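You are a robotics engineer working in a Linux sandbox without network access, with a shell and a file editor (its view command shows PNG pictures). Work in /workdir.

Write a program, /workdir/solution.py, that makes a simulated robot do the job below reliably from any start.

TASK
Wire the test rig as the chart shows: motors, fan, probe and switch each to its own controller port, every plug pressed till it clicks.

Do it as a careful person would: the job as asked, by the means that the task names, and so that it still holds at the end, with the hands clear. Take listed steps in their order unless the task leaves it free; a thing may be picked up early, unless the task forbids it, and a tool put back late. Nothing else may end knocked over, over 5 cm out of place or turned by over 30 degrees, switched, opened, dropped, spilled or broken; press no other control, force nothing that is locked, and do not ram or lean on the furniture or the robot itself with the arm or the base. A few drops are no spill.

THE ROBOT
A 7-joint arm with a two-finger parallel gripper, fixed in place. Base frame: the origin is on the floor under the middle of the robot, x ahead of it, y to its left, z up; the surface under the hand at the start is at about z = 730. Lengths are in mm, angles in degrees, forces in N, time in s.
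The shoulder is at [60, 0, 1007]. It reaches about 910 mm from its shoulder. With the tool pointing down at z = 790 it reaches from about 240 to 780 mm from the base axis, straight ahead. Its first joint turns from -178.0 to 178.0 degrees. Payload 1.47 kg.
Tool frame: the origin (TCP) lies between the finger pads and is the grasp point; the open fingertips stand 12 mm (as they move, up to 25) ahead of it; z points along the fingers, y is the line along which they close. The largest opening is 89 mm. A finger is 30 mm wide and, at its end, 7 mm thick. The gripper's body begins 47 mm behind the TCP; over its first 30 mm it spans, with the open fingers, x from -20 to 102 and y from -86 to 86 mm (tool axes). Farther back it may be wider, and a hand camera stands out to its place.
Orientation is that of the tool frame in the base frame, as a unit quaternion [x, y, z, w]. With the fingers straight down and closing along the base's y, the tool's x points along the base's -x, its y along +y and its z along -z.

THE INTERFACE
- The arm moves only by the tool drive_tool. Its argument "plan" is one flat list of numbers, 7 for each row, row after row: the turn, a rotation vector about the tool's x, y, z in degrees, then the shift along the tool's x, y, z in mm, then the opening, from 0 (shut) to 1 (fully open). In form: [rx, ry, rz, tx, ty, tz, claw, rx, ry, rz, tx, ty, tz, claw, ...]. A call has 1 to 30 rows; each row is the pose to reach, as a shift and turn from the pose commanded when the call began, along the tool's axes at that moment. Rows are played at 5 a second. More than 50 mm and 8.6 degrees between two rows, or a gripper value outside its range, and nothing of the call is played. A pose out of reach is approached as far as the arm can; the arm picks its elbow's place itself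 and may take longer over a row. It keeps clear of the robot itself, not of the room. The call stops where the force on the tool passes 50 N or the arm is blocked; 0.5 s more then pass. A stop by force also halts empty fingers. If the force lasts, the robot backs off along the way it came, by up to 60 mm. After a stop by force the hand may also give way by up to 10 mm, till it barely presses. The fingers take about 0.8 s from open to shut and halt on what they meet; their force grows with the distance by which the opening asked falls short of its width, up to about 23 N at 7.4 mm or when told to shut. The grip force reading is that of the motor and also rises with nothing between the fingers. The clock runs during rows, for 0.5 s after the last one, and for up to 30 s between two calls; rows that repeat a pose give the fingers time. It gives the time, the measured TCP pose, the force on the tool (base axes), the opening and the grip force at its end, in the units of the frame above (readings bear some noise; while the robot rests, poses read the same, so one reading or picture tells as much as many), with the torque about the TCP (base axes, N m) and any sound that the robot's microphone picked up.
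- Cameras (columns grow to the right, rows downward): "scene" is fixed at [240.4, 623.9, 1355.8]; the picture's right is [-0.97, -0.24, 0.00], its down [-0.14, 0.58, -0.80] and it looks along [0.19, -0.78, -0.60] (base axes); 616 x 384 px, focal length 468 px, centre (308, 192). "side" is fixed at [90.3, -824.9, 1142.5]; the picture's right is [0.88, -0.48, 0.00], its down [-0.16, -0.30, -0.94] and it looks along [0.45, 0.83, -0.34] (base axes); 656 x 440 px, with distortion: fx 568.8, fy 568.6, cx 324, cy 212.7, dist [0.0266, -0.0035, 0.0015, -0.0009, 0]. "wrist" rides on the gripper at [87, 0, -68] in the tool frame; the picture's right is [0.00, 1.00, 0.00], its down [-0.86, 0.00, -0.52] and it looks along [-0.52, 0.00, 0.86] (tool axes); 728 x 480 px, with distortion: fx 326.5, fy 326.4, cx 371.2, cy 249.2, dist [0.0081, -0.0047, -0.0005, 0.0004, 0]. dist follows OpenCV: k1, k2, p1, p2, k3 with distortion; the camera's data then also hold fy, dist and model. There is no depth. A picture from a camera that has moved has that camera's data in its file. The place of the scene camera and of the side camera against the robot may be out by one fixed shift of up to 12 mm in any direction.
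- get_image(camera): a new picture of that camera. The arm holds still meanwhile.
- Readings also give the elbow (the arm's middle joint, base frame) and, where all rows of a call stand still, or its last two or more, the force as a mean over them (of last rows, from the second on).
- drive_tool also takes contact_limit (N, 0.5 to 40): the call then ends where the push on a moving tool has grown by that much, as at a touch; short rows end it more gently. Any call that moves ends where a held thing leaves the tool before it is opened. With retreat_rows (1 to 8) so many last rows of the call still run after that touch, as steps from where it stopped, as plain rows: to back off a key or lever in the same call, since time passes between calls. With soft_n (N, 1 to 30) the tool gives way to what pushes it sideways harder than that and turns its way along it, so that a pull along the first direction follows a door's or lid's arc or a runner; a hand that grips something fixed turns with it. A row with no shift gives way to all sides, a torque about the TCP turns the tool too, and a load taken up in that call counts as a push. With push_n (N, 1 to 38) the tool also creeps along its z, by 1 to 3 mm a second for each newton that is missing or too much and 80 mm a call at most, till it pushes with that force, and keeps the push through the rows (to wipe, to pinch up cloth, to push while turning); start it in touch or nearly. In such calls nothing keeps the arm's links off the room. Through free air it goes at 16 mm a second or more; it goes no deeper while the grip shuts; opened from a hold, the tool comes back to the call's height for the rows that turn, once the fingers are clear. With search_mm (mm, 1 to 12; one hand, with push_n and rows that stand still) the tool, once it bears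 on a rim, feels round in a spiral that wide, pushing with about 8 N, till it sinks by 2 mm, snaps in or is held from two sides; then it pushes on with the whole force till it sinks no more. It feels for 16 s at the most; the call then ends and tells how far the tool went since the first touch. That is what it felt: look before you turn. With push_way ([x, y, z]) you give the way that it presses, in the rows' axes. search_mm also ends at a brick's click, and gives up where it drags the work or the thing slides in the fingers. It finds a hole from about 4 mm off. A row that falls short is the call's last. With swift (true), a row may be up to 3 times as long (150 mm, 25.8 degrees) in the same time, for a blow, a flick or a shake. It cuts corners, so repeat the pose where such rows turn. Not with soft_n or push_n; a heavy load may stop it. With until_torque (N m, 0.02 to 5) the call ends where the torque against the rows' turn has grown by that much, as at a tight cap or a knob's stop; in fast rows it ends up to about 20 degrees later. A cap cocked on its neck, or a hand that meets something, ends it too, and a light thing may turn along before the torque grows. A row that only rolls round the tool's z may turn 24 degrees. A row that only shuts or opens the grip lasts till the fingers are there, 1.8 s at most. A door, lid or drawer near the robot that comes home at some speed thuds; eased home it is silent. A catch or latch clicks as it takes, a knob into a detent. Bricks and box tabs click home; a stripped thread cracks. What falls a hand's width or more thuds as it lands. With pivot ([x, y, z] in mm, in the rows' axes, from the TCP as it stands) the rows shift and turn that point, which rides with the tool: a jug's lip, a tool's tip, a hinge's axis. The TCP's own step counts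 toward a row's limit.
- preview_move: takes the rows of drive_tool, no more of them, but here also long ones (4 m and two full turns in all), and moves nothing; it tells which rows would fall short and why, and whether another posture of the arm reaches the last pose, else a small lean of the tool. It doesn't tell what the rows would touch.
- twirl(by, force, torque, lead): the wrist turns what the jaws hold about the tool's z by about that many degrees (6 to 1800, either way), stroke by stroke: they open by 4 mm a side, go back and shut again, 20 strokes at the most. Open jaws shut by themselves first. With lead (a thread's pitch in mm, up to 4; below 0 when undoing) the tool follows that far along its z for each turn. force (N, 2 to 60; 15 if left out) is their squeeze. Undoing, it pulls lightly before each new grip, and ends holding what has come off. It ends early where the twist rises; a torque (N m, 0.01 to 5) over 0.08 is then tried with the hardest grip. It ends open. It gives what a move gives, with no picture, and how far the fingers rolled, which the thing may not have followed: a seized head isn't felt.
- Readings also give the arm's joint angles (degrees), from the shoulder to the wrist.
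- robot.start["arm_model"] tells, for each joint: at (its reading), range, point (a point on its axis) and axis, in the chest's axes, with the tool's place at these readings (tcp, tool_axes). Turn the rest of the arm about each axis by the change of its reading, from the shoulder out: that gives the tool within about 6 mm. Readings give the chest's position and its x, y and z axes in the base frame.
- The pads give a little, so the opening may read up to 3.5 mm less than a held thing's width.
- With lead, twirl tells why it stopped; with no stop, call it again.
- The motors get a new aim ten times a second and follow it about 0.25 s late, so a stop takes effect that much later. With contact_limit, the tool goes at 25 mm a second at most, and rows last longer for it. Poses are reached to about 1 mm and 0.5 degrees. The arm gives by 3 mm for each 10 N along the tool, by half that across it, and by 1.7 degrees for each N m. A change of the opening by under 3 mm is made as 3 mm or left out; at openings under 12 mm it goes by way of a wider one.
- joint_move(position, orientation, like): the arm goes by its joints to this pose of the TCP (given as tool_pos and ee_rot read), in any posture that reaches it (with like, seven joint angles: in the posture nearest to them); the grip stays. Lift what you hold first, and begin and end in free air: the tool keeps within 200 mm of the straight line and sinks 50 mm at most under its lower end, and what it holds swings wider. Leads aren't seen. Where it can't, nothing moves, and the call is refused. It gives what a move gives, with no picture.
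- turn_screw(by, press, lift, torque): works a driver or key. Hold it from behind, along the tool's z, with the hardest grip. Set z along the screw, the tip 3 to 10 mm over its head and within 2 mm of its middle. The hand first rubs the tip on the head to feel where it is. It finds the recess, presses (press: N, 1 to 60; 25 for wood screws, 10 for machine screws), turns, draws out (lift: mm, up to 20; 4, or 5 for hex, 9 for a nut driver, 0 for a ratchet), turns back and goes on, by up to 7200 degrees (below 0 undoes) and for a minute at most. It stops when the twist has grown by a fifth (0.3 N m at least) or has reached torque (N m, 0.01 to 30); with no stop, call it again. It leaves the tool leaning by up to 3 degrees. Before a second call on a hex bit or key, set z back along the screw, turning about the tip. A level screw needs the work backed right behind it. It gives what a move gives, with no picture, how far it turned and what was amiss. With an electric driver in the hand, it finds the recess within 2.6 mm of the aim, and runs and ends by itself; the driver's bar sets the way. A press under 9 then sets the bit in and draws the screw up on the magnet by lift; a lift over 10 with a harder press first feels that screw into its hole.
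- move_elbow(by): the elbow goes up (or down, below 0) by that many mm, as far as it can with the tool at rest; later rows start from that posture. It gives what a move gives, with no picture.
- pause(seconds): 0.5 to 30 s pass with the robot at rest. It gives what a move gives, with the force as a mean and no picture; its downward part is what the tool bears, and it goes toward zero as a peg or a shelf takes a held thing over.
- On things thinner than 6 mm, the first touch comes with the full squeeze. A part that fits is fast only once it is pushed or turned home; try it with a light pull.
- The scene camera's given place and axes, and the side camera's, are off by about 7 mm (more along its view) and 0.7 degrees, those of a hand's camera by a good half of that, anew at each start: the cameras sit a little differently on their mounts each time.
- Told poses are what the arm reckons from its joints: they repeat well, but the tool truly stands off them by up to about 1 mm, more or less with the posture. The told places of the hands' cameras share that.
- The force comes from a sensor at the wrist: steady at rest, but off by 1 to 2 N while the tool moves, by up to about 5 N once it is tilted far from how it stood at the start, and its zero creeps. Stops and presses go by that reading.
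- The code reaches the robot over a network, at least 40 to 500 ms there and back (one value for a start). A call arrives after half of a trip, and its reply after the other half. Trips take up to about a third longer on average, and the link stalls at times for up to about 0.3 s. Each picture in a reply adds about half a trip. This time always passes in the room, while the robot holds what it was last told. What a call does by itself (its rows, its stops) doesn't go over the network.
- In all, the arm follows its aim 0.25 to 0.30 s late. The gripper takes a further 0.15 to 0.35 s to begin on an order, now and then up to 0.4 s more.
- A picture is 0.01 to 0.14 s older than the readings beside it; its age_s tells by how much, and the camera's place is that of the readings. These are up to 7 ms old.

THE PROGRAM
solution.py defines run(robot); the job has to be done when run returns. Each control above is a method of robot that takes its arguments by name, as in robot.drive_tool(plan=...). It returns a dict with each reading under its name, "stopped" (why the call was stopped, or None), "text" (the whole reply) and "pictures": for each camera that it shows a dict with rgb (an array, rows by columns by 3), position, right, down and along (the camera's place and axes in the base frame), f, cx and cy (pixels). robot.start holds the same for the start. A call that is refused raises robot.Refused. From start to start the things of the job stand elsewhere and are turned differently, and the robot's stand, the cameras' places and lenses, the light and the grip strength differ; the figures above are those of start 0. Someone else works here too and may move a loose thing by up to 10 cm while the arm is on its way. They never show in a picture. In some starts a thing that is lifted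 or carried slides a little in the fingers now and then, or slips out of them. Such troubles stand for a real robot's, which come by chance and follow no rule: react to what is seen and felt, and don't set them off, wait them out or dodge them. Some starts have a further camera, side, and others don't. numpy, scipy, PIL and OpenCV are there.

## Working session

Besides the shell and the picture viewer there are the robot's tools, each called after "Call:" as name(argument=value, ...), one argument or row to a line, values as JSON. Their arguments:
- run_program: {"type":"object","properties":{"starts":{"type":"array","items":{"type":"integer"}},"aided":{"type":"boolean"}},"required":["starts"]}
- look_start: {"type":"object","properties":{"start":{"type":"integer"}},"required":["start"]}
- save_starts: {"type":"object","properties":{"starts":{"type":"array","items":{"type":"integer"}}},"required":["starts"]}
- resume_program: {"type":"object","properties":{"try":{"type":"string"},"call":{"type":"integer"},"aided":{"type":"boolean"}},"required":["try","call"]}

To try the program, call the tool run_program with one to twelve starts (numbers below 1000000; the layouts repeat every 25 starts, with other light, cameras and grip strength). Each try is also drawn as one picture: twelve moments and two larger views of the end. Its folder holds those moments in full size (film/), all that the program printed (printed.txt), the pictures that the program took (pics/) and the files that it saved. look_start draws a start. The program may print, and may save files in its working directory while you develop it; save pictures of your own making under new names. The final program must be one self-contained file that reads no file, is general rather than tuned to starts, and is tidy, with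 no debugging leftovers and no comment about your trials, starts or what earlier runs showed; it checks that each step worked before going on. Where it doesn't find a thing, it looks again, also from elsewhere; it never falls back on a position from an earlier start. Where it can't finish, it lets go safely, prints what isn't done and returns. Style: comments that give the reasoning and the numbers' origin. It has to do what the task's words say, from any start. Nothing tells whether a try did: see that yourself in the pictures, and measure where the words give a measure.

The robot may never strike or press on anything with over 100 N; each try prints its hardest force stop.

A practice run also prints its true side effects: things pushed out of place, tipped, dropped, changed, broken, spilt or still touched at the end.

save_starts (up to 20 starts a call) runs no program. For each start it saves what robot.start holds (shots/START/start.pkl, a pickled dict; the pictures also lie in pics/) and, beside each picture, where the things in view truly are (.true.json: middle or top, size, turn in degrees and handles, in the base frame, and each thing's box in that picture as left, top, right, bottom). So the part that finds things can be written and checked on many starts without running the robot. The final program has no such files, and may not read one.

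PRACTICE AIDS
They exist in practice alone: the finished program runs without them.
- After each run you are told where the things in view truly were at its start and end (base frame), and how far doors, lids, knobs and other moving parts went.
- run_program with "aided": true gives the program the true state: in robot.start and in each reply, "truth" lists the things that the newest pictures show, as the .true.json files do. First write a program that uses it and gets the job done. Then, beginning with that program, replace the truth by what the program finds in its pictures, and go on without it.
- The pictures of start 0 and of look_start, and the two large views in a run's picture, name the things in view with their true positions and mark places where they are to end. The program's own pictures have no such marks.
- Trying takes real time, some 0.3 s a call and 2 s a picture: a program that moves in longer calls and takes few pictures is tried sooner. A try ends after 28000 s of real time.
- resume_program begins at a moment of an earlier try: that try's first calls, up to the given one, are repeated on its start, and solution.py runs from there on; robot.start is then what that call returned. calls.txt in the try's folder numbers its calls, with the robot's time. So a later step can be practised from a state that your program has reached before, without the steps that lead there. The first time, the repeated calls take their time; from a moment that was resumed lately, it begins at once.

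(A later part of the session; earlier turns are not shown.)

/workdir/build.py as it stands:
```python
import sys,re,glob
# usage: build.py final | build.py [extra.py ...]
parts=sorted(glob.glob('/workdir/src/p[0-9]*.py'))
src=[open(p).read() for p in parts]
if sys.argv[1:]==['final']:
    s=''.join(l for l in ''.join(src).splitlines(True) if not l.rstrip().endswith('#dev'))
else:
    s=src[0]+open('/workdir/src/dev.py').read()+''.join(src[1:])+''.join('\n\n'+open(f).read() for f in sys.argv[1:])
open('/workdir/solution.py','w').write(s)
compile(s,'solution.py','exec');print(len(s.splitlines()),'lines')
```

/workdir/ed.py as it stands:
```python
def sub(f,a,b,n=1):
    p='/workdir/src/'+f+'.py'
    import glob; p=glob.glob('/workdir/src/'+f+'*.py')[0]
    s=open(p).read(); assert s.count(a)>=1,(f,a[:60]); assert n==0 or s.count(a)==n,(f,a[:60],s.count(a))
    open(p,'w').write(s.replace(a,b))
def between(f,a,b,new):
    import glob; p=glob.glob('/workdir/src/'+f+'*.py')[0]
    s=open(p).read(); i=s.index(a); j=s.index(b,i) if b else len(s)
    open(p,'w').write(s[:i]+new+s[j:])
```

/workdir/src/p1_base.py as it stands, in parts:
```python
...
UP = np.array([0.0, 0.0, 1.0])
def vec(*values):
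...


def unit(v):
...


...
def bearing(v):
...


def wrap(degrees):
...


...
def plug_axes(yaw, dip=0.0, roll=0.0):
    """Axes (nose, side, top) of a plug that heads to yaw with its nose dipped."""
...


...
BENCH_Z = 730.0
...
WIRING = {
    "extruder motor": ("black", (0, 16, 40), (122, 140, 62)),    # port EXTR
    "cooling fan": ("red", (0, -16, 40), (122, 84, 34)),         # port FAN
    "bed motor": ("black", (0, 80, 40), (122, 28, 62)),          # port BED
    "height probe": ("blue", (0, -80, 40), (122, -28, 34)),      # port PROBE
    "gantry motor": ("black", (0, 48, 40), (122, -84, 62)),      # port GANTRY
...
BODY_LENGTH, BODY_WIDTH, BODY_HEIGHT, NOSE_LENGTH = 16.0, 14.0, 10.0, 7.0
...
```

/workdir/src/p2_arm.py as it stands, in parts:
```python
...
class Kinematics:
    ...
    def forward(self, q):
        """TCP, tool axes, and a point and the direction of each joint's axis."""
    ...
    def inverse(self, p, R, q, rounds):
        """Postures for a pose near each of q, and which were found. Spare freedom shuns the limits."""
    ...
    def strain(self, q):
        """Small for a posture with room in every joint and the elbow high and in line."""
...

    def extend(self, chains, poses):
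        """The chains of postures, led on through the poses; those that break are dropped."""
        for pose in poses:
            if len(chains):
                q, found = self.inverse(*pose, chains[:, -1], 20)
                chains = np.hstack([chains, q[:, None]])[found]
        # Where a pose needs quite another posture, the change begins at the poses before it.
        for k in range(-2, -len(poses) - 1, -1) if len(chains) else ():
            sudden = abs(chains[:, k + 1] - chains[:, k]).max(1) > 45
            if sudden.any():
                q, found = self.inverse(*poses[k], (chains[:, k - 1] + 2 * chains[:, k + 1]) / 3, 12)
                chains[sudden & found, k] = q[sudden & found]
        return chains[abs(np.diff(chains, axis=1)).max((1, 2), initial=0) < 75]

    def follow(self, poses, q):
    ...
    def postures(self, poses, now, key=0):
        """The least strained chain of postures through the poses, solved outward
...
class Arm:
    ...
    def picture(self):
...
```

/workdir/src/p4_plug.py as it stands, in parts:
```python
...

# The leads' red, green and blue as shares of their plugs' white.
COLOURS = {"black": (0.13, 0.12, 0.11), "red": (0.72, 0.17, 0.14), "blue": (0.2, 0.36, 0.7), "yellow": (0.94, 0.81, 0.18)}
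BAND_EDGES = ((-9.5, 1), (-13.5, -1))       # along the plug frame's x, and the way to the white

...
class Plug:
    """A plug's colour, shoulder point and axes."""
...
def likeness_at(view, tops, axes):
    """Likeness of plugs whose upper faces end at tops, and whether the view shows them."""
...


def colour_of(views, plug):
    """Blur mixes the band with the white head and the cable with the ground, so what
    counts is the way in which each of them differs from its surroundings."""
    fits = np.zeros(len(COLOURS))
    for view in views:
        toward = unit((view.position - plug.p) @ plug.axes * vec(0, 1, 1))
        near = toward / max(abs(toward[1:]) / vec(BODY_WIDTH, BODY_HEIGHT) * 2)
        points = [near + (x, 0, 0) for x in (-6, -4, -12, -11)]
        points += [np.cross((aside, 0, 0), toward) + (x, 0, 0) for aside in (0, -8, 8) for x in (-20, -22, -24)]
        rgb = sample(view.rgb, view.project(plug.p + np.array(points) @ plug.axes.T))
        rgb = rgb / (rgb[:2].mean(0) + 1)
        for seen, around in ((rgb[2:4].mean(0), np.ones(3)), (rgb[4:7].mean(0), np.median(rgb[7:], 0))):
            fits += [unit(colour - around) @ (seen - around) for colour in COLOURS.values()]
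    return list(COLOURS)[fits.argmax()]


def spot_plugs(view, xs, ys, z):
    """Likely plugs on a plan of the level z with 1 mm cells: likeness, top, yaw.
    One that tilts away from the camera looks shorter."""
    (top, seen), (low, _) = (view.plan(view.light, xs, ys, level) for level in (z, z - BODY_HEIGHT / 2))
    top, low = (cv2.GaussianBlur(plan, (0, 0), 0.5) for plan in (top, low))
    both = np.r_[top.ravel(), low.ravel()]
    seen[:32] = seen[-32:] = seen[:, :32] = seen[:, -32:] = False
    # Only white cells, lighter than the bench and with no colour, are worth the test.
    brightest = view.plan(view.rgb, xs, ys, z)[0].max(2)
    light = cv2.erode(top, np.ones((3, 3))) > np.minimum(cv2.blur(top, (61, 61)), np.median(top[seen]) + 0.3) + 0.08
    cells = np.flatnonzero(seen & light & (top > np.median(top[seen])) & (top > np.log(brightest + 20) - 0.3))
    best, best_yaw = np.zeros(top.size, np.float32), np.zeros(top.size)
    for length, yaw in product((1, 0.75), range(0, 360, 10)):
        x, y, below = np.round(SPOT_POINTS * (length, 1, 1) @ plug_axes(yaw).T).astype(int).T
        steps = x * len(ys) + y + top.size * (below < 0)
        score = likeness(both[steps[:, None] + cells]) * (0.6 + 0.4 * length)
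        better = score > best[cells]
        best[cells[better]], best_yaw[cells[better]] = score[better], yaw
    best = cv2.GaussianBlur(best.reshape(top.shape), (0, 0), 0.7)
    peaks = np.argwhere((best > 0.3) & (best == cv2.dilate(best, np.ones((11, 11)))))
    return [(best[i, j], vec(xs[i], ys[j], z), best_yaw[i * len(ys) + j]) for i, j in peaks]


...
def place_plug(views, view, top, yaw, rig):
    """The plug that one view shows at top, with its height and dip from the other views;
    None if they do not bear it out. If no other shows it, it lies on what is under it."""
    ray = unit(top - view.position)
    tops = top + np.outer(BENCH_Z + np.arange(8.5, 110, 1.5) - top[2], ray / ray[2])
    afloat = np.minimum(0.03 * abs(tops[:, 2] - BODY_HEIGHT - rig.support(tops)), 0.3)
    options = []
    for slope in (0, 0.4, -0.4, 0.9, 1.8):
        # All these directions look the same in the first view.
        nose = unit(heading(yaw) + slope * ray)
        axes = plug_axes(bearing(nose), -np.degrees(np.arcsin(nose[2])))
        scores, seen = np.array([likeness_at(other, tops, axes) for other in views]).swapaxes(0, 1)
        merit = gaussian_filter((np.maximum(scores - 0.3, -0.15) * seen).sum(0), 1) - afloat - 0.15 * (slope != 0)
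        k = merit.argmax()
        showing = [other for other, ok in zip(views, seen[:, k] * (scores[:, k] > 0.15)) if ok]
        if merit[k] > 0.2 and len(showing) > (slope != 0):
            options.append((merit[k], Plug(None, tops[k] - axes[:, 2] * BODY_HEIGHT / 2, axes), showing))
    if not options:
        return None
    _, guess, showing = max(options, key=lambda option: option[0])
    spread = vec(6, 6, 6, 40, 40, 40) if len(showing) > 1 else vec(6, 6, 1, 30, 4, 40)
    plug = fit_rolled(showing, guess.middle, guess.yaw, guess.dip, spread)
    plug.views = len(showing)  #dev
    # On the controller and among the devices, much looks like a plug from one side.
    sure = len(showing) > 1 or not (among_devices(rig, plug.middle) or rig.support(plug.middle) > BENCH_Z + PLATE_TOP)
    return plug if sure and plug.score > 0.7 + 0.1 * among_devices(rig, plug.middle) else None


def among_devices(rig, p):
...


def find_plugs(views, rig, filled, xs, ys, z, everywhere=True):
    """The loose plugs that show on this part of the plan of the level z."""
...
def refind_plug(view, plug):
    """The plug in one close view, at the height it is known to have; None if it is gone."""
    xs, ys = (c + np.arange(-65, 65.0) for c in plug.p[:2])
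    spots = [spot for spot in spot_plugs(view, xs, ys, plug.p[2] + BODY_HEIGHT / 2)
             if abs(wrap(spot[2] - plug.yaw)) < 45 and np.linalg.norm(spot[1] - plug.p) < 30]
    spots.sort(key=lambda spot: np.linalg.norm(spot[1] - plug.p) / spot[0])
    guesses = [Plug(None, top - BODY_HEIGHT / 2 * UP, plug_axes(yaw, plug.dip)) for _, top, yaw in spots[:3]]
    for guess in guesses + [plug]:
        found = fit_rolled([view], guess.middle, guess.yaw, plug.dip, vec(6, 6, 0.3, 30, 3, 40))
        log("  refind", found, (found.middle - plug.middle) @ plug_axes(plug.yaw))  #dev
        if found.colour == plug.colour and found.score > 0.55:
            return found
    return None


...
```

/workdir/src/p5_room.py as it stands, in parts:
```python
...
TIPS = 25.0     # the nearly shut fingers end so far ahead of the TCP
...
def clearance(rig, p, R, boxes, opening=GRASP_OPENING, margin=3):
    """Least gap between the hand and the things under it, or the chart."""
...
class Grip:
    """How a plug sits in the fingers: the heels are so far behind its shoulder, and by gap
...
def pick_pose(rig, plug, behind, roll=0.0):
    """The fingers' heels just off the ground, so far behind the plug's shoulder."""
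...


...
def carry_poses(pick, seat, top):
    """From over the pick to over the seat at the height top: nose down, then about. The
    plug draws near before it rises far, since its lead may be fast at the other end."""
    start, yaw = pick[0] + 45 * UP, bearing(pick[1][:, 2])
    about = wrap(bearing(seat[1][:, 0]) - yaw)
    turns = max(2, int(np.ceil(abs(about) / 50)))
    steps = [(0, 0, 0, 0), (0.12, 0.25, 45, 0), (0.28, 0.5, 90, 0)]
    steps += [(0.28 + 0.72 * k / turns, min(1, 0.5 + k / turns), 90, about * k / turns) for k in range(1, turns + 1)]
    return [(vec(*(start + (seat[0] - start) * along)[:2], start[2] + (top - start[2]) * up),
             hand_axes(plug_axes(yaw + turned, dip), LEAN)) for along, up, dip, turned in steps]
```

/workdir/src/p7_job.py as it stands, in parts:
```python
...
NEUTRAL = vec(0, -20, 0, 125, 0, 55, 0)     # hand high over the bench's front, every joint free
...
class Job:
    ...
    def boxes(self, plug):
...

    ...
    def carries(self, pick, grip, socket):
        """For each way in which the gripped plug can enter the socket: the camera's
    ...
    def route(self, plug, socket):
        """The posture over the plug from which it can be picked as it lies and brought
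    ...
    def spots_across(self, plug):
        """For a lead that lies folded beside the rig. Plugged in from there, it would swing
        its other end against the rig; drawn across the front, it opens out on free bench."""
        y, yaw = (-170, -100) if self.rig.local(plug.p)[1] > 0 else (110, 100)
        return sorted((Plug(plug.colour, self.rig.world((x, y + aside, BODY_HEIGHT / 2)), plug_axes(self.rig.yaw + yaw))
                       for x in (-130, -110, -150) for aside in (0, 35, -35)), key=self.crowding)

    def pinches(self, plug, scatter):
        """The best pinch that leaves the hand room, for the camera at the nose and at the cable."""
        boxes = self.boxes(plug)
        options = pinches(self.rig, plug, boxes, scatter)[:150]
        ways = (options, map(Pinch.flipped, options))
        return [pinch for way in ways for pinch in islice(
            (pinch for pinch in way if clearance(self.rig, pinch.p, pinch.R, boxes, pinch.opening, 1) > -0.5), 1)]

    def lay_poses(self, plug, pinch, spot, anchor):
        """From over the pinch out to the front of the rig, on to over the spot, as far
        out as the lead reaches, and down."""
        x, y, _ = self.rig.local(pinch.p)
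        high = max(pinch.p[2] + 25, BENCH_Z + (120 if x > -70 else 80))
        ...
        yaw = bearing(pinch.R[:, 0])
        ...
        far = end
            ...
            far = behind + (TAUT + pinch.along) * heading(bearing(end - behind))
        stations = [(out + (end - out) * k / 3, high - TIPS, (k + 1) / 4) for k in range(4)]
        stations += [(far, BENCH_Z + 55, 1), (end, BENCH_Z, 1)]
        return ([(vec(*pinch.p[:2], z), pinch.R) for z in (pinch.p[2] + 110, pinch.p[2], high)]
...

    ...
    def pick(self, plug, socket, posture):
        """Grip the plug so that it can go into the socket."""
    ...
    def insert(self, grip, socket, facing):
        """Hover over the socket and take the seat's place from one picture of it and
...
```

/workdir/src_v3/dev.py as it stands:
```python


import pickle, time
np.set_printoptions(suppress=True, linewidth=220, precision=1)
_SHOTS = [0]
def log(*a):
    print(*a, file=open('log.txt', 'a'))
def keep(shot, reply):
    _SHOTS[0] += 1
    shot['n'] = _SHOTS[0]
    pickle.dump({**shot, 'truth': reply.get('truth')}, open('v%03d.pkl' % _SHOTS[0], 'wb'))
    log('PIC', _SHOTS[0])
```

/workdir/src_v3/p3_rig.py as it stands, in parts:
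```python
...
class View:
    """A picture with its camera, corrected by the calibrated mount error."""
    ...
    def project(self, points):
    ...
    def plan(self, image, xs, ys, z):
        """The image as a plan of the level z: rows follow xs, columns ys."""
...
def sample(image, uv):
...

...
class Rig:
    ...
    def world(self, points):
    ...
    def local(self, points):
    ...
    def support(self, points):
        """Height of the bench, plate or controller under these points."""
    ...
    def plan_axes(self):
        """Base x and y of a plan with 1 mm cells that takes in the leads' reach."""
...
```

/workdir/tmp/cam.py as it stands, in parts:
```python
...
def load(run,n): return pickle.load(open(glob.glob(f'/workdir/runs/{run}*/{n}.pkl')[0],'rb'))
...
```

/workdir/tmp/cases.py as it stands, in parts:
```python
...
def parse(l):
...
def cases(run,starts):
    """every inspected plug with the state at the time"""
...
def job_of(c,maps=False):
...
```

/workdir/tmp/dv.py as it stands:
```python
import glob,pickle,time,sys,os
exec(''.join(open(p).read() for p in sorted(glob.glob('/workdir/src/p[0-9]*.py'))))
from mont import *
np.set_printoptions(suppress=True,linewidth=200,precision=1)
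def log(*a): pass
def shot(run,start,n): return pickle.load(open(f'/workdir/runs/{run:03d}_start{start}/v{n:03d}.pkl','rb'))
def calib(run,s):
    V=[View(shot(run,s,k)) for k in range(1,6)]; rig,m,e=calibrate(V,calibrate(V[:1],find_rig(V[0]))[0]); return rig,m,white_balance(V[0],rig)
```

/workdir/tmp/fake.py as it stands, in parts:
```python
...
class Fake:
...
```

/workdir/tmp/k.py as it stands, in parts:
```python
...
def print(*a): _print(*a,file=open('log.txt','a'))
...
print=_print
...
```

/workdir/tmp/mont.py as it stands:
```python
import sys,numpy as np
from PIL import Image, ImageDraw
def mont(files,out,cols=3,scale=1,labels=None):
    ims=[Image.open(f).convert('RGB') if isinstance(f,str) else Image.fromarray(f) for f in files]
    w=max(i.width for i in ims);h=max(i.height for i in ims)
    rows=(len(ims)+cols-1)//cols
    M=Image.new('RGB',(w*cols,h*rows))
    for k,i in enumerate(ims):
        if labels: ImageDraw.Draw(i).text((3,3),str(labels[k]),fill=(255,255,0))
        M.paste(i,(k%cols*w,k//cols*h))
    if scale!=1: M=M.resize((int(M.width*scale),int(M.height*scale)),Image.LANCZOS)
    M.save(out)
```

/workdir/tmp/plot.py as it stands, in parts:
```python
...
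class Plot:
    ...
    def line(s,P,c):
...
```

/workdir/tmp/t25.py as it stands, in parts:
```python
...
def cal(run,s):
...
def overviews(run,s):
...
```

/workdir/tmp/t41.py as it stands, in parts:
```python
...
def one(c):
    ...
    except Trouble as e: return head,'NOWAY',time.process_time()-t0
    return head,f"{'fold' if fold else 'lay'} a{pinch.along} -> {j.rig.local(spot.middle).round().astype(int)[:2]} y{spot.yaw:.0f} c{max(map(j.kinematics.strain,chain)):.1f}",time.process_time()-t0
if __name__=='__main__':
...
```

```bash
cd /workdir/tmp && cat > t44.py <<'EOF'
from cases import *
C=cases(21,[13]); c=C[3]; j=job_of(c); K=j.kinematics; plug=c['plug']; print(plug,j.rig.origin)
grip=Grip(13.5,False); pick=pick_pose(j.rig,plug,13.5); print(clearance(j.rig,*pick,j.boxes(plug)))
for f,poses in j.carries(pick,grip,c['socket']):
    P=[(pick[0]+110*UP,pick[1]),pick,*poses]
    az=bearing(pick[0]); seeds=[NEUTRAL,vec(az,0,0,120,0,60,0)]
    for s in (1,-1): seeds+=[vec(az,20,0,120,-s*90,70,s*150),vec(az+s*50,50,-s*50,120,-s*30,60,s*140),vec(az-s*40,50,s*50,100,-s*50,120,s*160)]
    q,ok=K.inverse(*pick,np.array(seeds),36)
    for x in q[ok][:4]:
        print('start',x.round(),K.strain(x).round(1))
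        for pose in poses:
            y,o=K.inverse(*pose,x[None],20); x=y[0]; print('    ',x.round(),o[0],K.strain(x).round(1))
EOF
python t44.py; grep -A40 "PICK <yellow" ../runs/021_start13/log.txt | grep -o "t[0-9]* \[.*q \[.*\]" | sed -E 's/F .* q/q/' | head -20 | tail -14
```

```text
<yellow [ 386.  -305.9  734. ] y-75 d-1 r0 s0.00> [449.2 -15.5 730. ]
0.6000000000000227
start [ -73.   30.   47.  152. -129.   73.  160.] 1.1
     [ -89.   22.   63.  155. -124.   68.  154.] True 1.1
     [-97.  -0.  59. 149. -31.  20.  65.] True 0.7
     [-90.  24.  51. 120.  -2.  68.  39.] True 0.1
     [-93.   0.  53. 137.  31.  57.  50.] True 0.2
     [-84. -26.  54. 152.  65.  53.  69.] True 0.4
     [-71. -49.  66. 160.  84.  44. 111.] True 2.2
     [-86. -41.  88. 159. 106.  36.  93.] True 1.8
start [ -48.   22.   24.  151. -126.   63.  166.] 1.2
     [ -58.   12.   33.  154. -121.   58.  160.] True 1.0
     [-65.  -0.  27. 149. -31.  20.  66.] True 0.5
     [-65.  17.  24. 120.   9.  68.  30.] True 0.0
     [-64.   0.  25. 137.  32.  57.  50.] True 0.1
     [-60. -18.  32. 153.  56.  43.  75.] True 0.2
     [-64. -40.  61. 161.  79.  35. 112.] True 1.6
     [-86. -37.  88. 158. 106.  33.  92.] True 1.6
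start [ -66.   26.   40.  152. -128.   70.  162.] 1.1
     [ -79.   17.   54.  154. -123.   63.  157.] True 1.0
     [-86.  -0.  49. 149. -31.  20.  66.] True 0.6
     [-82.  21.  43. 120.   2.  68.  35.] True 0.1
     [-84.   0.  44. 137.  31.  57.  50.] True 0.1
     [-77. -23.  48. 152.  62.  49.  70.] True 0.3
     [-69. -46.  64. 161.  83.  41. 111.] True 2.0
     [-86. -39.  88. 159. 106.  35.  93.] True 1.7
start [ -56.   24.   31.  151. -126.   66.  165.] 1.1
     [ -67.   13.   42.  154. -122.   60.  159.] True 1.0
     [-73.  -0.  36. 149. -31.  20.  66.] True 0.5
     [-72.  18.  32. 120.   7.  68.  32.] True 0.1
     [-72.   0.  33. 137.  32.  57.  50.] True 0.1
     [-68. -20.  39. 153.  58.  46.  73.] True 0.2
     [-66. -43.  62. 161.  81.  38. 112.] True 1.8
     [-86. -38.  88. 158. 106.  34.  92.] True 1.6
t401 [ 381.  -286.1  754.9] q [ 73 100 -54 142 129  15  -4]
t402 [ 381.  -286.1  754.9] q [ 73 100 -54 142 129  15  -4]
t404 [ 381.  -286.1  754.9] q [ 73 100 -54 142 129  15  -4]
t407 [ 380.3 -286.5  800.2] q [ 74  96 -60 147 124  18  -6]
t409 [ 386.7 -259.1  818.8] q [ 58  65 -90 144  77  53  -8]
t411 [ 395.3 -223.9  837.3] q [ 22  43 -74 116  48  89   0]
t413 [ 406.3 -169.9  861.9] q [ 45  37 -93 133  61  83  29]
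t414 [ 417.5 -116.8  873.9] q [  74   52 -111  150   80   78   61]
t416 [429.1 -63.  873.7] q [ 101   65 -110  160   91   61  110]
t419 [427.6 -63.9 843.2] q [  99   64 -102  161   98   58  106]
t421 [429.6 -63.4 813.5] q [ 96  62 -95 160 106  56 102]
t423 [426.9 -67.4 807.3] q [ 94  62 -94 161 107  56 101]
t424 [427.9 -66.4 808.4] q [ 95  62 -94 160 107  56 101]
t426 [426.8 -67.  807.6] q [ 94  62 -94 161 107  56 101]
```

```bash
cd /workdir && cat > tmp/e5.py <<'EOF'
import sys; sys.path.insert(0,'/workdir')
from ed import *
sub('p2','''        return chains[abs(np.diff(chains, axis=1)).max((1, 2), initial=0) < 75]
''','''        # Between two postures the tool must stay near the straight line.
        tcp, midway = self.forward(chains)[0], self.forward((chains[:, 1:] + chains[:, :-1]) / 2)[0]
        stray = np.linalg.norm(midway - (tcp[:, 1:] + tcp[:, :-1]) / 2, axis=2).max(1, initial=0)
        return chains[(stray < 45) & (abs(np.diff(chains, axis=1)).max((1, 2), initial=0) < 110)]
''')
sub('p5','''(0.12, 0.25, 45, 0), (0.28, 0.5, 90, 0)]''','''(0.08, 0.2, 30, 0), (0.17, 0.35, 60, 0), (0.28, 0.5, 90, 0)]''')
EOF
python tmp/e5.py && python build.py && cd tmp && cat > t45.py <<'EOF'
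from cases import *
def row(a):
    s,sock,x,y=a
    j=Job(Fake(s)); j.rig=cal(21,s)[0]; j.arm.q=NEUTRAL.copy(); j.plugs=[]
    out=''
    for yaw in range(45,316,15):
        f,sd=(j.route(Plug(None,j.rig.world((x,y,5)),plug_axes(yaw,0,r)),sock) is not None for r in (0,90))
        out+='#' if f and sd else 'f' if f else 's' if sd else '.'
    return out
if __name__=='__main__':
    print({s:cal(21,s)[0].origin[:2].round().tolist() for s in range(13,25)})
    cols=[(13,(0,-48,40)),(13,(122,84,34)),(18,(0,48,40)),(18,(122,-84,62))]
    pts=[(x,y) for x in (-210,-140,-80) for y in (-320,-200,0,150,240)]
    with Pool(2) as P: R=P.map(row,[(s,k,x,y) for x,y in pts for s,k in cols])
    print(' '*12,'  '.join('45 90 135 180 225 270'[:19] for c in cols))
    for i,p in enumerate(pts): print('%5d %5d '%p,'  '.join(R[4*i:4*i+4]))
EOF
time python t45.py
```

```text
1768 lines
{13: [449.0, -16.0], 14: [498.0, -65.0], 15: [549.0, 85.0], 16: [449.0, 35.0], 17: [448.0, 36.0], 18: [598.0, 35.0], 19: [497.0, -64.0], 20: [449.0, 35.0], 21: [496.0, 85.0], 22: [597.0, 36.0], 23: [447.0, -14.0], 24: [448.0, 36.0]}
             45 90 135 180 225 2  45 90 135 180 225 2  45 90 135 180 225 2  45 90 135 180 225 2
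 -210  -320  #.....#########ss.#  #.....#########s#.#  #.....####s#######.  #.....############.
 -210  -200  ###############....  ###############....  ##################.  ##################.
 -210     0  ..####......####...  ..#######ss#####...  ########...########  ###################
 -210   150  ....####......#####  ....###############  .##################  .##################
 -210   240  ....######s........  ....#######........  .##########........  .##########........
 -140  -320  #.....###########.#  #.....##########s.#  #.........########s  #.........#########
 -140  -200  ###########..###...  ###########..###...  ###########..#####s  ###########..######
 -140     0  .#####.......####..  .#####.......####s.  ######.......######  ######.......######
 -140   150  ..s###...##########  ..s###...##########  ######...#..#######  ######...##.#######
 -140   240  ...########........  ...########........  #########..........  #########..........
  -80  -320  #.......#..#######.  #.......#..######s.  #..........######ss  #..........########
  -80  -200  ########.......##ss  ########..##...##ss  #####..........###s  #####......#...####
  -80     0  ###.............##s  ###.............##s  ###.............###  ###.............###
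  -80   150  .s#............####  .##...........#####  ###............####  ###...........#####
  -80   240  #s##..##...........  s###..##...........  ####..##...........  ####..##...........
real	2m44.038s
user	5m2.864s
sys	0m0.326s
```

```bash
cd /workdir/tmp && sed -i 's/max(map(j.kinematics.strain,chain))/j.kinematics.strain(np.array(chain)).max()/' t41.py && time timeout 570 python t41.py | cut -c1-170
```

```text
204
Counter({('PICK', 'route'): 98, ('LAY', 'lay'): 49, ('LAY', 'route'): 24, ('TROU', 'route'): 14, ('TROU', 'lay'): 7, ('LAY', 'fold'): 7, ('PICK', 'lay'): 2, ('LAY', 'NOWA
time [ 1.   3.1 15.7 37.5]
16 t931 red [-150 -344] y-78 d-1  port was PICK | lay a0 -> [ -76 -320] y-40 c0.3 3s
18 t418 yel [-128 -224] y-111 d1 S dev was LAY | lay a0 -> [-166  218] y122 c0.2 22s
18 t474 yel [-192 -295] y-107 d2 S dev was LAY | lay a0 -> [-166  218] y122 c0.2 23s
18 t528 yel [ -93 -346] y-85 d2 S dev was LAY | lay a0 -> [-166  218] y122 c0.2 18s
21 t2242 bla [117 262] y-180 d-0  port was LAY | NOWAY 1s
22 t489 yel [-128  228] y138 d-2  port was PICK | lay a-12 -> [-163  221] y146 c0.1 1s
22 t600 yel [-201 -191] y-138 d-2 S dev was LAY | lay a18 -> [-166  218] y122 c0.4 37s
22 t1218 bla [ 107 -252] y-176 d-1  port was LAY | NOWAY 1s
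24 t89 blu [-89 192] y92 d1  port was PICK | fold a0 -> [-149 -197] y-100 c0.7 0s
real	2m39.438s
user	4m44.472s
sys	0m5.340s
```

```bash
cd /workdir/tmp && cat > t46.py <<'EOF'
from cases import *
C,R=pickle.load(open('t41.pkl','rb'))
for c,r in zip(C,R):
    if r[1]=='NOWAY':
        j=job_of(c,True); K=j.kinematics; plug=c['plug']; op=j.pinches(plug,0); spot=j.spots_across(plug)[0]; print(r[0],len(op))
        for pinch in op:
            P=j.lay_poses(plug,pinch,spot,None); x=K.postures(P[1:2],NEUTRAL)[0][0]; print('start',x.round(),round(bearing(pinch.R[:,0])))
            for pose in P[2:]:
                y,o=K.inverse(*pose,x[None],20); st=np.linalg.norm(K.forward((x+y[0])/2)[0]-(K.forward(x)[0]+pose[0])/2); x=y[0]; print('    ',x.round(),o[0],K.strain(x).round(1),round(st))
print([r[1][5:] for r in R if r[1].startswith('fold')])
import collections
print(collections.Counter(r[1].split()[1] for r in R if r[1].startswith('lay')))
EOF
python t46.py
```

```text
21 t2242 bla [117 262] y-180 d-0  port was LAY 1
start [  12.   55.   29.   76.  -28.   56. -133.] -180
     [   7.   50.   40.   73.  -32.   68. -132.] True 0.4 2
     [ -23.   21.   77.  131.  -28.   48. -128.] True 0.5 50
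     [ -65.   50.  104.  146.  -55.   64. -143.] True 1.0 24
     [ -86.   85.  108.  152.  -72.   95. -171.] False 2.8 3
     [ -84.   85.  111.  154.  -75.  108. -171.] False 2.8 52
     [ -86.   85.  101.  158.  -85.  103. -171.] False 2.9 50
     [ -87.   85.   88.  159.  -98.   97. -171.] False 2.9 48
22 t1218 bla [ 107 -252] y-176 d-1  port was LAY 1
start [ -2.  60. -28.  65.  28.  61. 145.] -176
     [  3.  57. -41.  61.  35.  73. 142.] True 0.5 3
     [ 51.  30. -84. 131.  39.  52. 138.] True 0.6 43
     [ 74.  58. -97. 136.  62.  72. 159.] True 1.3 10
     [  80.   85. -105.  137.   80.  100.  171.] False 2.6 24
     [  81.   85. -104.  143.   86.  107.  171.] False 2.6 65
     [ 83.  85. -96. 146.  95. 101. 171.] False 2.6 62
     [112.  62. -95. 138. 102.  62. 171.] False 2.8 78
['a0 -> [-129  102] y100 c0.3', 'a0 -> [-129 -162] y-100 c0.4', 'a0 -> [-129   67] y100 c1.0', 'a0 -> [-129  102] y100 c0.2', 'a0 -> [-129 -162] y-100 c0.2', 'a0 -> [-129  102] y100 c2.5', 'a0 -> [-129  102] y100 c1.1', 'a0 -> [-149 -197] y-100 c0.7']
Counter({'a0': 47, 'a3': 2, 'a15': 2, 'a-24': 2, 'a18': 2, 'a9': 1, 'a6': 1, 'a-12': 1})
```

```bash
cd /workdir && cat > tmp/e6.py <<'EOF'
import sys; sys.path.insert(0,'/workdir')
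from ed import *
sub('p7','''        stations = [(out + (end - out) * k / 3, high - TIPS, (k + 1) / 4) for k in range(4)]
''','''        stations = [((pinch.p + out) / 2, high - TIPS, 0)] if x > -70 else []
        stations += [(out + (end - out) * k / 3, high - TIPS, (k + 1) / 4) for k in range(4)]
''')
between('p7','''        y, yaw = (-170, -100)''','''    def pinches(self''','''        y, side = (-170, -1) if self.rig.local(plug.p)[1] > 0 else (110, 1)
        for yaw in (100, 130, 160):     # the wrist may not turn all the way
            yield from sorted((Plug(plug.colour, self.rig.world((x, y + aside, BODY_HEIGHT / 2)), plug_axes(self.rig.yaw + side * yaw))
                               for x in (-130, -110, -150) for aside in (0, 35, -35)), key=self.crowding)[:4]

''')
EOF
python tmp/e6.py && python build.py && cd tmp && cat > t46.py <<'EOF'
from t41 import *
C,R=pickle.load(open('t41.pkl','rb'))
for c,r in zip(C,R):
    if r[1]=='NOWAY' or r[1][:4]=='fold': print(one(c))
for c,r in zip(C,R):
    if r[1][:3]=='lay' and r[1].split()[1] not in('a0','a3'): print(r[:2])
EOF
python t46.py; sed -n '/def colour_of/,/return list/p' ../src/p4_plug.py | wc -l
```

```text
1770 lines
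('15 t1953 bla [ -50 -284] y169 d-0  port was LAY', 'fold a0 -> [-129  102] y100 c0.3', 0.33625603299999995)
('15 t2283 bla [ 42 259] y148 d1  port was LAY', 'fold a0 -> [-129 -162] y-100 c0.4', 0.3316532520000002)
('16 t1640 bla [  72 -250] y-148 d-0  port was LAY', 'fold a0 -> [-129   67] y100 c1.0', 0.3374099959999999)
('18 t1098 bla [  49 -299] y170 d3  port was LAY', 'fold a0 -> [-129  102] y100 c0.2', 0.344410742)
('18 t1436 bla [ 29 260] y176 d1  port was LAY', 'fold a0 -> [-129 -162] y-100 c0.2', 0.3090473519999999)
('21 t1920 bla [ 117 -240] y-176 d-0  port was LAY', 'fold a0 -> [-129  102] y100 c2.5', 0.37082852200000005)
('21 t2242 bla [117 262] y-180 d-0  port was LAY', 'fold a0 -> [-122 -167] y-160 c1.3', 1.276993295)
('22 t1218 bla [ 107 -252] y-176 d-1  port was LAY', 'fold a0 -> [-122  107] y160 c2.9', 1.2324681750000002)
('23 t1998 bla [  19 -296] y-163 d-2  port was LAY', 'fold a0 -> [-129  102] y100 c1.1', 0.35898798299999957)
('24 t89 blu [-89 192] y92 d1  port was PICK', 'fold a0 -> [-149 -197] y-100 c0.7', 0.30866697300000023)
('15 t1542 red [-237 -156] y175 d-15  dev was LAY', 'lay a9 -> [-165 -244] y-126 c0.7')
('15 t2111 bla [ -51 -183] y-153 d15  dev was LAY', 'lay a15 -> [-127 -243] y-114 c0.3')
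('18 t1622 bla [-36 185] y156 d21  dev was LAY', 'lay a-24 -> [-185 -169] y-127 c0.3')
('19 t754 yel [-20 -71] y106 d-8 S dev was LAY', 'lay a18 -> [-146 -318] y-118 c0.3')
('20 t2207 bla [-130    9] y123 d4 S port was TROU', 'lay a6 -> [-167  143] y116 c1.1')
('21 t2083 bla [ -66 -159] y-148 d15 S dev was LAY', 'lay a15 -> [-166 -218] y-122 c0.7')
('22 t489 yel [-128  228] y138 d-2  port was PICK', 'lay a-12 -> [-163  221] y146 c0.1')
('22 t600 yel [-201 -191] y-138 d-2 S dev was LAY', 'lay a18 -> [-166  218] y122 c0.4')
('22 t1417 bla [  58 -183] y-20 d2  dev was LAY', 'lay a-24 -> [-127 -243] y-114 c0.2')
14
```

```bash
cd /workdir/tmp && cat > t47.py <<'EOF'
from cases import *
import collections
def samples(views,plug):
    out=[]
    for view in views:
        toward = unit((view.position - plug.p) @ plug.axes * vec(0, 1, 1))
        near = toward / max(abs(toward[1:]) / vec(BODY_WIDTH, BODY_HEIGHT) * 2)
        side=np.cross((1,0,0),toward)
        g=np.array([[o+(x,0,0)+y*side for y in np.arange(-9,9.1,1.5)] for o,xs in ((near,(-6,-4,-12,-11.5,-11)),(0*near,(-19,-20,-22,-24,-26,-28,-31))) for x in xs])
        out.append(sample(view.rgb,view.project(plug.p+g@plug.axes.T)))
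    return np.array(out)
def one(s):
    rig,m,g=cal(21,s); out=[]; done=[]
    L=open(f'/workdir/runs/021_start{s}/log.txt').read().splitlines(); filled=[]
    for i,l in enumerate(L):
        if l.startswith('PIC '): pic=int(l[4:])
        if l.startswith('SEATED'): filled=filled+[eval(l[7:l.index(')')+1])]
        if l.startswith('SEEN'):
            n=12 if l.split()[1]!='0' else 5; k=i+1; P=[]
            while k<len(L) and L[k].startswith('  plug'): P.append(parse(L[k])); k+=1
            V=[View(shot(21,s,q),m,g) for q in range(pic-n+1,pic+1)]
            for p in P:
                sc=[likeness_at(v,(p.p+5*UP)[None],plug_axes(p.yaw,p.dip)) for v in V]
                show=[v for v,(a,b) in zip(V,sc) if b[0] and a[0]>0.15]
                if show: out.append(dict(s=s,pic=pic,p=p.p,old=p.colour,S=samples(show,p),ns=[v.picture['n'] for v in show],uv=[v.project(p.p) for v in show]))
    return out
if __name__=='__main__':
    with Pool(2) as P: R=sum(P.map(one,range(13,25)),[])
    pickle.dump(R,open('t47.pkl','wb')); print(len(R))
EOF
time python t47.py
```

```text
2018
real	1m54.265s
user	3m7.596s
sys	0m3.993s
```

```bash
cd /workdir/tmp && cat > t48.py <<'EOF'
from dv import *
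import collections
R=pickle.load(open('t47.pkl','rb')); names=list(COLOURS); Cs=np.array(list(COLOURS.values()))
for r in R:
    near=[o['old'] for o in R if o['s']==r['s'] and np.linalg.norm(o['p']-r['p'])<5 and abs(o['pic']-r['pic'])<150]
    r['lab']=collections.Counter(near).most_common(1)[0][0]
def old(S):
    f=np.zeros(4)
    for g in S:
        g=g/(g[:2,6].mean(0)+1)
        for seen,ar in ((g[[2,4],6].mean(0),np.ones(3)),(g[6:9,6].mean(0),np.median(g[6:9][:,[1,11]].reshape(-1,3),0))):
            f+=[unit(c-ar)@(seen-ar) for c in Cs]
    return f
def new(S,cap=0.3,rows=(6,7,8,9),band=(4,6,8),power=1,search=0):
    f=np.zeros(4)
    for g in S:
        g=g/(g[:2,6].mean(0)+1); ar=np.median(g[6:10][:,[0,1,11,12]].reshape(-1,3),0)
        pts=[(g[3,k],np.ones(3)) for k in band]
        for k in rows:
            cand=g[k,6-search:7+search]; pts.append((cand[np.linalg.norm(cand-ar,axis=1).argmax()],ar))
        for seen,a in pts:
            d=seen-a; n=np.linalg.norm(d); v=np.array([unit(c-a)@d/max(n,1e-6) for c in Cs])
            f+=min(n,cap)*(v if power==1 else np.exp(power*(v-v.max())))
    return f
def ev(name,F):
    f=np.array([F(r['S']) for r in R]); g=f.argmax(1); lab=np.array([names.index(r['lab']) for r in R])
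    bad=[(r['s'],r['pic'],r['lab'][:3],names[k][:3],len(r['S'])) for r,k,l in zip(R,g,lab) if k!=l]
    print(name,len(bad),bad[:9]); return g!=lab
if __name__=='__main__':
    print(sum(r['old']!=r['lab'] for r in R))
    a=ev('old',old); b=ev('cap',new); ev('cap.6',lambda S:new(S,.6)); c=ev('vote',lambda S:new(S,.4,power=10)); ev('search',lambda S:new(S,.4,search=1)); ev('search vote',lambda S:new(S,.4,search=1,power=10))
    ims=[];seen=[]
    for r,x,y in zip(R,a,b):
        if (x or y) and not any(r['s']==s and np.linalg.norm(r['p']-p)<5 for s,p in seen):
            seen.append((r['s'],r['p'])); row=[]
            for n,uv in list(zip(r['ns'],r['uv']))[:1]:
                im=cv2.getRectSubPix(shot(21,r['s'],n)['rgb'],(60,60),tuple(map(float,uv))); im=cv2.resize(im,None,fx=4,fy=4,interpolation=cv2.INTER_CUBIC)
                cv2.putText(im,f"{r['s']}:{n} {r['lab'][:3]} o{names[old(r['S']).argmax()][:3]} n{names[new(r['S']).argmax()][:3]}",(2,14),0,.5,(255,0,255),1); ims.append(im)
    mont(ims[:18],'a.png',cols=6)
EOF
python t48.py
```

```text
13
old 12 [(14, 205, 'red', 'bla', 2), (14, 288, 'red', 'bla', 1), (15, 23, 'red', 'bla', 3), (15, 127, 'red', 'bla', 3), (15, 127, 'bla', 'blu', 1), (15, 170, 'red', 'bla', 2), (19, 29, 'bla', 'blu', 1), (19, 200, 'red', 'bla', 1), (19, 272, 'red', 'bla', 1)]
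cap 19 [(13, 75, 'red', 'bla', 4), (14, 90, 'red', 'bla', 7), (14, 180, 'red', 'bla', 3), (14, 205, 'red', 'bla', 2), (14, 288, 'red', 'bla', 1), (15, 23, 'red', 'bla', 3), (15, 127, 'red', 'bla', 3), (15, 127, 'bla', 'blu', 1), (15, 170, 'red', 'bla', 2)]
cap.6 16 [(13, 75, 'red', 'bla', 4), (13, 183, 'red', 'bla', 5), (14, 90, 'red', 'bla', 7), (14, 180, 'red', 'bla', 3), (14, 205, 'red', 'bla', 2), (14, 288, 'red', 'bla', 1), (15, 23, 'red', 'bla', 3), (15, 127, 'red', 'bla', 3), (15, 127, 'bla', 'blu', 1)]
vote 13 [(14, 90, 'red', 'bla', 7), (14, 180, 'red', 'bla', 3), (14, 205, 'red', 'bla', 2), (14, 288, 'red', 'bla', 1), (15, 23, 'red', 'bla', 3), (15, 127, 'red', 'bla', 3), (15, 127, 'bla', 'blu', 1), (15, 170, 'red', 'bla', 2), (17, 83, 'red', 'bla', 2)]
search 16 [(14, 273, 'red', 'bla', 6), (14, 288, 'red', 'bla', 1), (14, 338, 'yel', 'red', 3), (15, 11, 'red', 'bla', 3), (15, 23, 'red', 'bla', 3), (15, 127, 'red', 'bla', 3), (15, 170, 'red', 'bla', 2), (16, 28, 'red', 'bla', 3), (16, 306, 'red', 'bla', 2)]
search vote 11 [(14, 288, 'red', 'bla', 1), (15, 11, 'red', 'bla', 3), (15, 23, 'red', 'bla', 3), (15, 127, 'red', 'bla', 3), (15, 127, 'bla', 'blu', 1), (15, 170, 'red', 'bla', 2), (16, 28, 'red', 'bla', 3), (16, 329, 'red', 'bla', 2), (19, 200, 'red', 'bla', 1)]
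```

View /workdir/tmp/a.png

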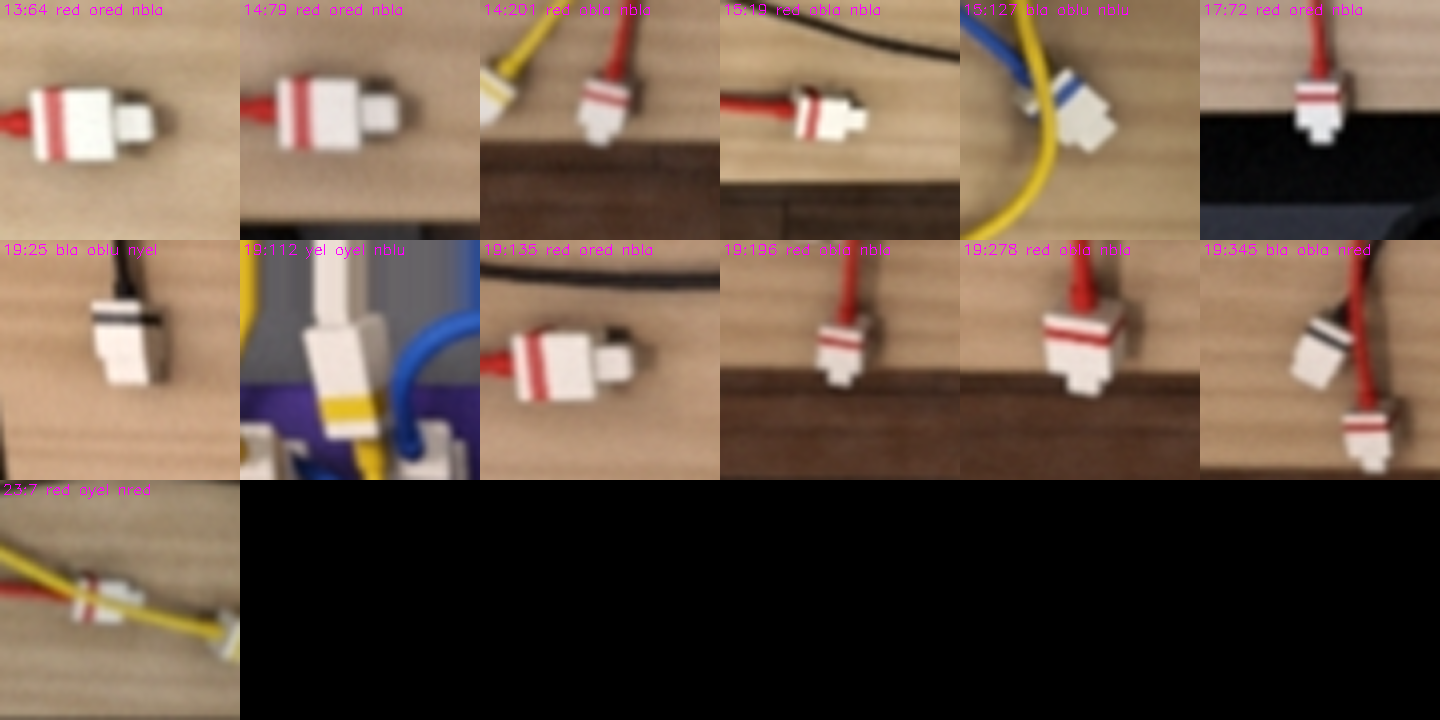

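```bash
cd /workdir/tmp && cat > t49.py <<'EOF'
from t48 import *
def votes(rgb,white):
    r,g,b=np.moveaxis(np.log((rgb+5)/(white+5)),-1,0)
    v=np.clip([(r-g-0.25)/0.25,(b-r-0.1)/0.25,(g-b-0.4)/0.3],0,1)
    return v,np.clip((-np.max([r,g,b],0)-0.4)/0.5,0,1)
def chroma(S,wb=1.0,wk=1.0,lat=2):
    f=np.zeros(4)
    for g in S:
        white=np.median(g[:2,4:9].reshape(-1,3),0)
        lines=[g[2:5,k] for k in (4,6,8)]+[g[k,6-lat:7+lat] for k in (6,7,8,9)]
        for i,line in enumerate(lines):
            v,dark=votes(line,white); v=v.max(1); f+=(wb if i<3 else 1)*np.r_[wk*dark.max()*(1-v.max()),v]
    return f
if __name__=='__main__':
    for wb,wk,lat in ((1,1,2),(2,1,2),(2,.7,2),(2,1,1),(3,1,1)): ev(f'chroma {wb} {wk} {lat}',lambda S:chroma(S,wb,wk,lat))
    F=np.array([chroma(r['S'],2,1,1) for r in R]); F/=F.sum(1,keepdims=True)+1e-9; m=np.sort(F,1); print(np.percentile(m[:,-1]-m[:,-2],[0.2,0.5,1,2,5])*100)
    bad=[(r['s'],r['ns'][k],r['lab']) for r in R for k in range(len(r['S'])) if names[chroma(r['S'][k:k+1],2,1,1).argmax()]!=r['lab']]
    print('single',len(bad),sum(names[old(r['S'][k:k+1]).argmax()]!=r['lab'] for r in R for k in range(len(r['S']))),sum(len(r['S']) for r in R))
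EOF
python t49.py
```

```text
chroma 1 1 2 5 [(15, 98, 'bla', 'yel', 5), (15, 127, 'bla', 'blu', 1), (18, 91, 'bla', 'red', 4), (19, 117, 'yel', 'blu', 1), (19, 349, 'bla', 'red', 4)]
chroma 2 1 2 3 [(15, 98, 'bla', 'blu', 5), (15, 127, 'bla', 'blu', 1), (19, 53, 'blu', 'yel', 1)]
chroma 2 0.7 2 4 [(15, 98, 'bla', 'blu', 5), (15, 127, 'bla', 'blu', 1), (19, 53, 'blu', 'yel', 1), (19, 349, 'bla', 'red', 4)]
chroma 2 1 1 4 [(15, 98, 'bla', 'yel', 5), (15, 127, 'bla', 'blu', 1), (19, 53, 'blu', 'yel', 1), (23, 45, 'red', 'yel', 1)]
chroma 3 1 1 4 [(15, 98, 'bla', 'yel', 5), (15, 127, 'bla', 'blu', 1), (19, 53, 'blu', 'yel', 1), (23, 45, 'red', 'yel', 1)]
[ 9.7 41.8 50.4 72.8 81.8]
single 15 42 7077
```

```bash
cd /workdir && cat > tmp/e7.py <<'EOF'
import sys; sys.path.insert(0,'/workdir')
from ed import *
between('p4',"# The leads' red, green and blue",'BAND_EDGES =','')
between('p4','def colour_of(','def spot_plugs(','''def colour_of(views, plug):
    """By the votes of short lines across the band and the cable. Blur pales a colour,
    so each line counts with its strongest tint; black is dark without any."""
    votes, steps = np.zeros(4), np.linspace(-1, 1, 5)[:, None]
    for view in views:
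        toward = unit((view.position - plug.p) @ plug.axes * vec(0, 1, 1))
        face, aside = toward / max(abs(toward[1:]) / vec(BODY_WIDTH, BODY_HEIGHT) * 2), np.cross((1, 0, 0), toward)
        lines = [face + (-5, 0, 0) + 3 * steps * aside]     # the head, for its white
        lines += 2 * [face + y * aside + (steps - 11.5) * (1, 0, 0) for y in (-3, 0, 3)]
        lines += [vec(x, 0, 0) + 3 * steps * aside for x in (-20, -22, -24, -26)]
        rgb = sample(view.rgb, view.project(plug.p + np.array(lines) @ plug.axes.T)) + 5
        r, g, b = np.moveaxis(np.log(rgb[1:] / np.median(rgb[0], 0)), -1, 0)
        # Each tint begins just beyond that of the wood.
        tints = np.clip([(r - g - 0.25) / 0.25, (b - r - 0.1) / 0.25, (g - b - 0.4) / 0.3], 0, 1).max(2)
        dark = np.clip((-np.max([r, g, b], 0) - 0.4) / 0.5, 0, 1).max(1)
        votes += np.r_[dark @ (1 - tints.max(0)), tints.sum(1)]
    return ("black", "red", "blue", "yellow")[votes.argmax()]


''')
sub('p4','''    return plug if sure and plug.score > 0.7 + 0.1 * among_devices(rig, plug.middle) else None
''','''    # On the bare bench little else does, and a cable may hide part of it.
    least = 0.8 if among_devices(rig, plug.middle) else 0.5 if len(showing) > 2 and rig.support(plug.middle) == BENCH_Z else 0.7
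    return plug if sure and plug.score > least else None
''')
sub('p4','''        if found.colour == plug.colour and found.score > 0.55:
            return found
''','''        # A cable across it can falsify the colour of a plug that has not moved at all.
        unmoved = np.linalg.norm(found.middle - plug.middle) < 4 and abs(wrap(found.yaw - plug.yaw)) < 15
        if found.score > 0.4 if unmoved else found.colour == plug.colour and found.score > 0.55:
            return Plug(plug.colour, found.p, found.axes)
''')
EOF
python tmp/e7.py && python build.py && cd tmp && cat > t50.py <<'EOF'
from cases import *
def one(a):
    s,last,filled,txt=a; rig,m,g=cal(21,s); k=int(txt.split()[0]); n=12 if k else 5
    V=[View(shot(21,s,q),m,g) for q in range(last-n+1,last+1)]; xs,ys=rig.plan_axes()
    P=find_plugs(V,rig,filled,xs[:-110],ys,740+30*(k%3==2),k>0)
    want=sorted(c[2] for c,*ends in WIRING.values() for e in ends if e not in filled); got=sorted(p.colour[2] for p in P)
    return s,last,txt,''.join(want),''.join(got),[(p.colour[:3],rig.local(p.middle).round().astype(int).tolist(),round(p.score,2),p.views) for p in P if p.score<=0.7]
if __name__=='__main__':
    A=[]
    for s in range(13,25):
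        nb=0
        for last,filled,txt in overviews(21,s):
            want=''.join(sorted(c[2] for c,*ends in WIRING.values() for e in ends if e not in filled)); bad=(txt.split(' ')+[''])[1]!=want
            nb+=bad
            if (bad and nb<=3) or (not bad and txt[0]=='0' and last%4==0): A.append((s,last,filled,txt))
    print(len(A))
    with Pool(2) as P:
        for r in P.map(one,A,1):
            if r[3]!=r[4] or r[5] or r[2].split(' ')[1]!=r[3]: print(*r,'OK' if r[3]==r[4] else '')
EOF
time timeout 570 python t50.py | cut -c1-170
```

```text
1775 lines
48
13 75 1 aaaaaaadl 3 aaaaaaddl aaaaaaddl [] OK
13 228 5 aaaaaaa 5 aaaaaad aaaaaad [] OK
13 278 0 aaaaaaa 5 aaaaaad aaaaaad [] OK
14 52 0 aaaaaadl 3 aaaaaaddl aaaaaaddl [('red', [-227, 148, 6], np.float64(0.68), 3)] OK
14 60 0 aaaaaadl 3 aaaaaaddl aaaaaaddl [('red', [-227, 148, 5], np.float64(0.67), 3)] OK
14 90 2 aaaaaaal 3 aaaaaaddl aaaaaadl [] 
14 188 0 aaaaaaddl 3 aaaaaaddl aaaaaaddl [('red', [-227, 148, 5], np.float64(0.68), 3)] OK
15 23 0 aaaaaaadllu 1 aaaaaaddllu aaaaaaddllu [] OK
15 50 1 aaaaaaddll 1 aaaaaaddllu aaaaaaddllu [('blu', [-204, -329, 5], np.float64(0.68), 5)] OK
15 62 2 aaaaaaddll 1 aaaaaaddllu aaaaaaddllu [] OK
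16 40 0 aaaaaddll 2 aaaaaaddll aaaaaddll [] 
16 57 0 aaaaaddl 3 aaaaaaddl aaaaaddl [] 
16 208 6 aaaaaadl 5 aaaaaad aaaaaadu [] 
16 260 0 aaaaad 6 aaaaad aaaaaad [] 
17 369 1 aaaaad 5 aaaaa aaaaad [] 
19 29 0 aaaaaddlluu 1 aaaaaaddllu aaaaaaddllu [] OK
19 41 0 aaaaaaddl 2 aaaaaaddll aaaaaaddl [] 
19 53 0 aaaaaaddu 3 aaaaaaddl aaaaaaddl [] OK
21 132 2 aaaaaaad 5 aaaaaad aaaaaaad [] 
21 192 6 aaaaaadl 5 aaaaaad aaaaaadu [] 
22 51 0 aaaaaaddlu 2 aaaaaaddll aaaaaaddllu [('yel', [-122, -163, 7], np.float64(0.6), 4)] 
22 180 1 aaal 8 aaa aaal [] 
22 205 1 aaall 7 aaa aaall [] 
23 33 0 aaaaaadlllu 1 aaaaaaddllu aaaaaaddllu [] OK
23 45 0 aaaaaadlll 2 aaaaaaddll aaaaaaddll [] OK
24 28 0 aaaaaaddllu 1 aaaaaaddllu aaaaaddlluu [] 
24 102 0 aaaaaddll 2 aaaaaaddll aaaaaddll [] 
24 139 0 aaaaaall 3 aaaaaadll aaaaaall [] 
24 256 7 aaaaaall 3 aaaaaadll aaaaaall [] 
real	3m23.157s
user	6m7.278s
sys	0m3.142s
```

```bash
cd /workdir/tmp && cat > t51.py <<'EOF'
from cases import *
def one(a):
    s,last,pick=a; _,filled,txt=[o for o in overviews(21,s) if o[0]==last][0]; rig,m,g=cal(21,s); k=int(txt.split()[0]); n=12 if k else 5
    V=[View(shot(21,s,q),m,g) for q in range(last-n+1,last+1)]; xs,ys=rig.plan_axes()
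    P=find_plugs(V,rig,filled,xs[:-110],ys,740+30*(k%3==2),k>0)
    best=np.zeros((len(xs),len(ys),3),np.float32); W=np.zeros((len(xs),len(ys)))-1
    for v in V:
        pl,seen=v.plan(v.rgb,xs,ys,736); w=seen*1e5/(1+np.hypot(*(np.meshgrid(xs-v.position[0],ys-v.position[1],indexing='ij'))))-(~seen)
        best[w>W]=pl[w>W]; W=np.maximum(W,w)
    im=np.ascontiguousarray(best.clip(0,255).astype(np.uint8)[:560,80:880][::-1,::-1])
    for p in P:
        uv=(int(799-(p.middle[1]-ys[80])),int(559-(p.middle[0]-xs[0]))); cv2.circle(im,uv,18,(0,255,0),1); cv2.putText(im,f'{p.colour[:3]}{p.middle[2]-730:.0f}',(uv[0]+18,uv[1]),0,.45,(255,0,255),1)
    cv2.putText(im,f'{s}:{last}',(5,20),0,.7,(255,0,255),2); return im
if __name__=='__main__':
    with Pool(2) as P: mont(P.map(one,[(*map(int,a.split(':')),0) for a in sys.argv[1:]],1),'a.png',cols=2)
EOF
python t51.py 16:40 16:260 19:41 22:51 24:28 24:139
```

```text
(no output)
```

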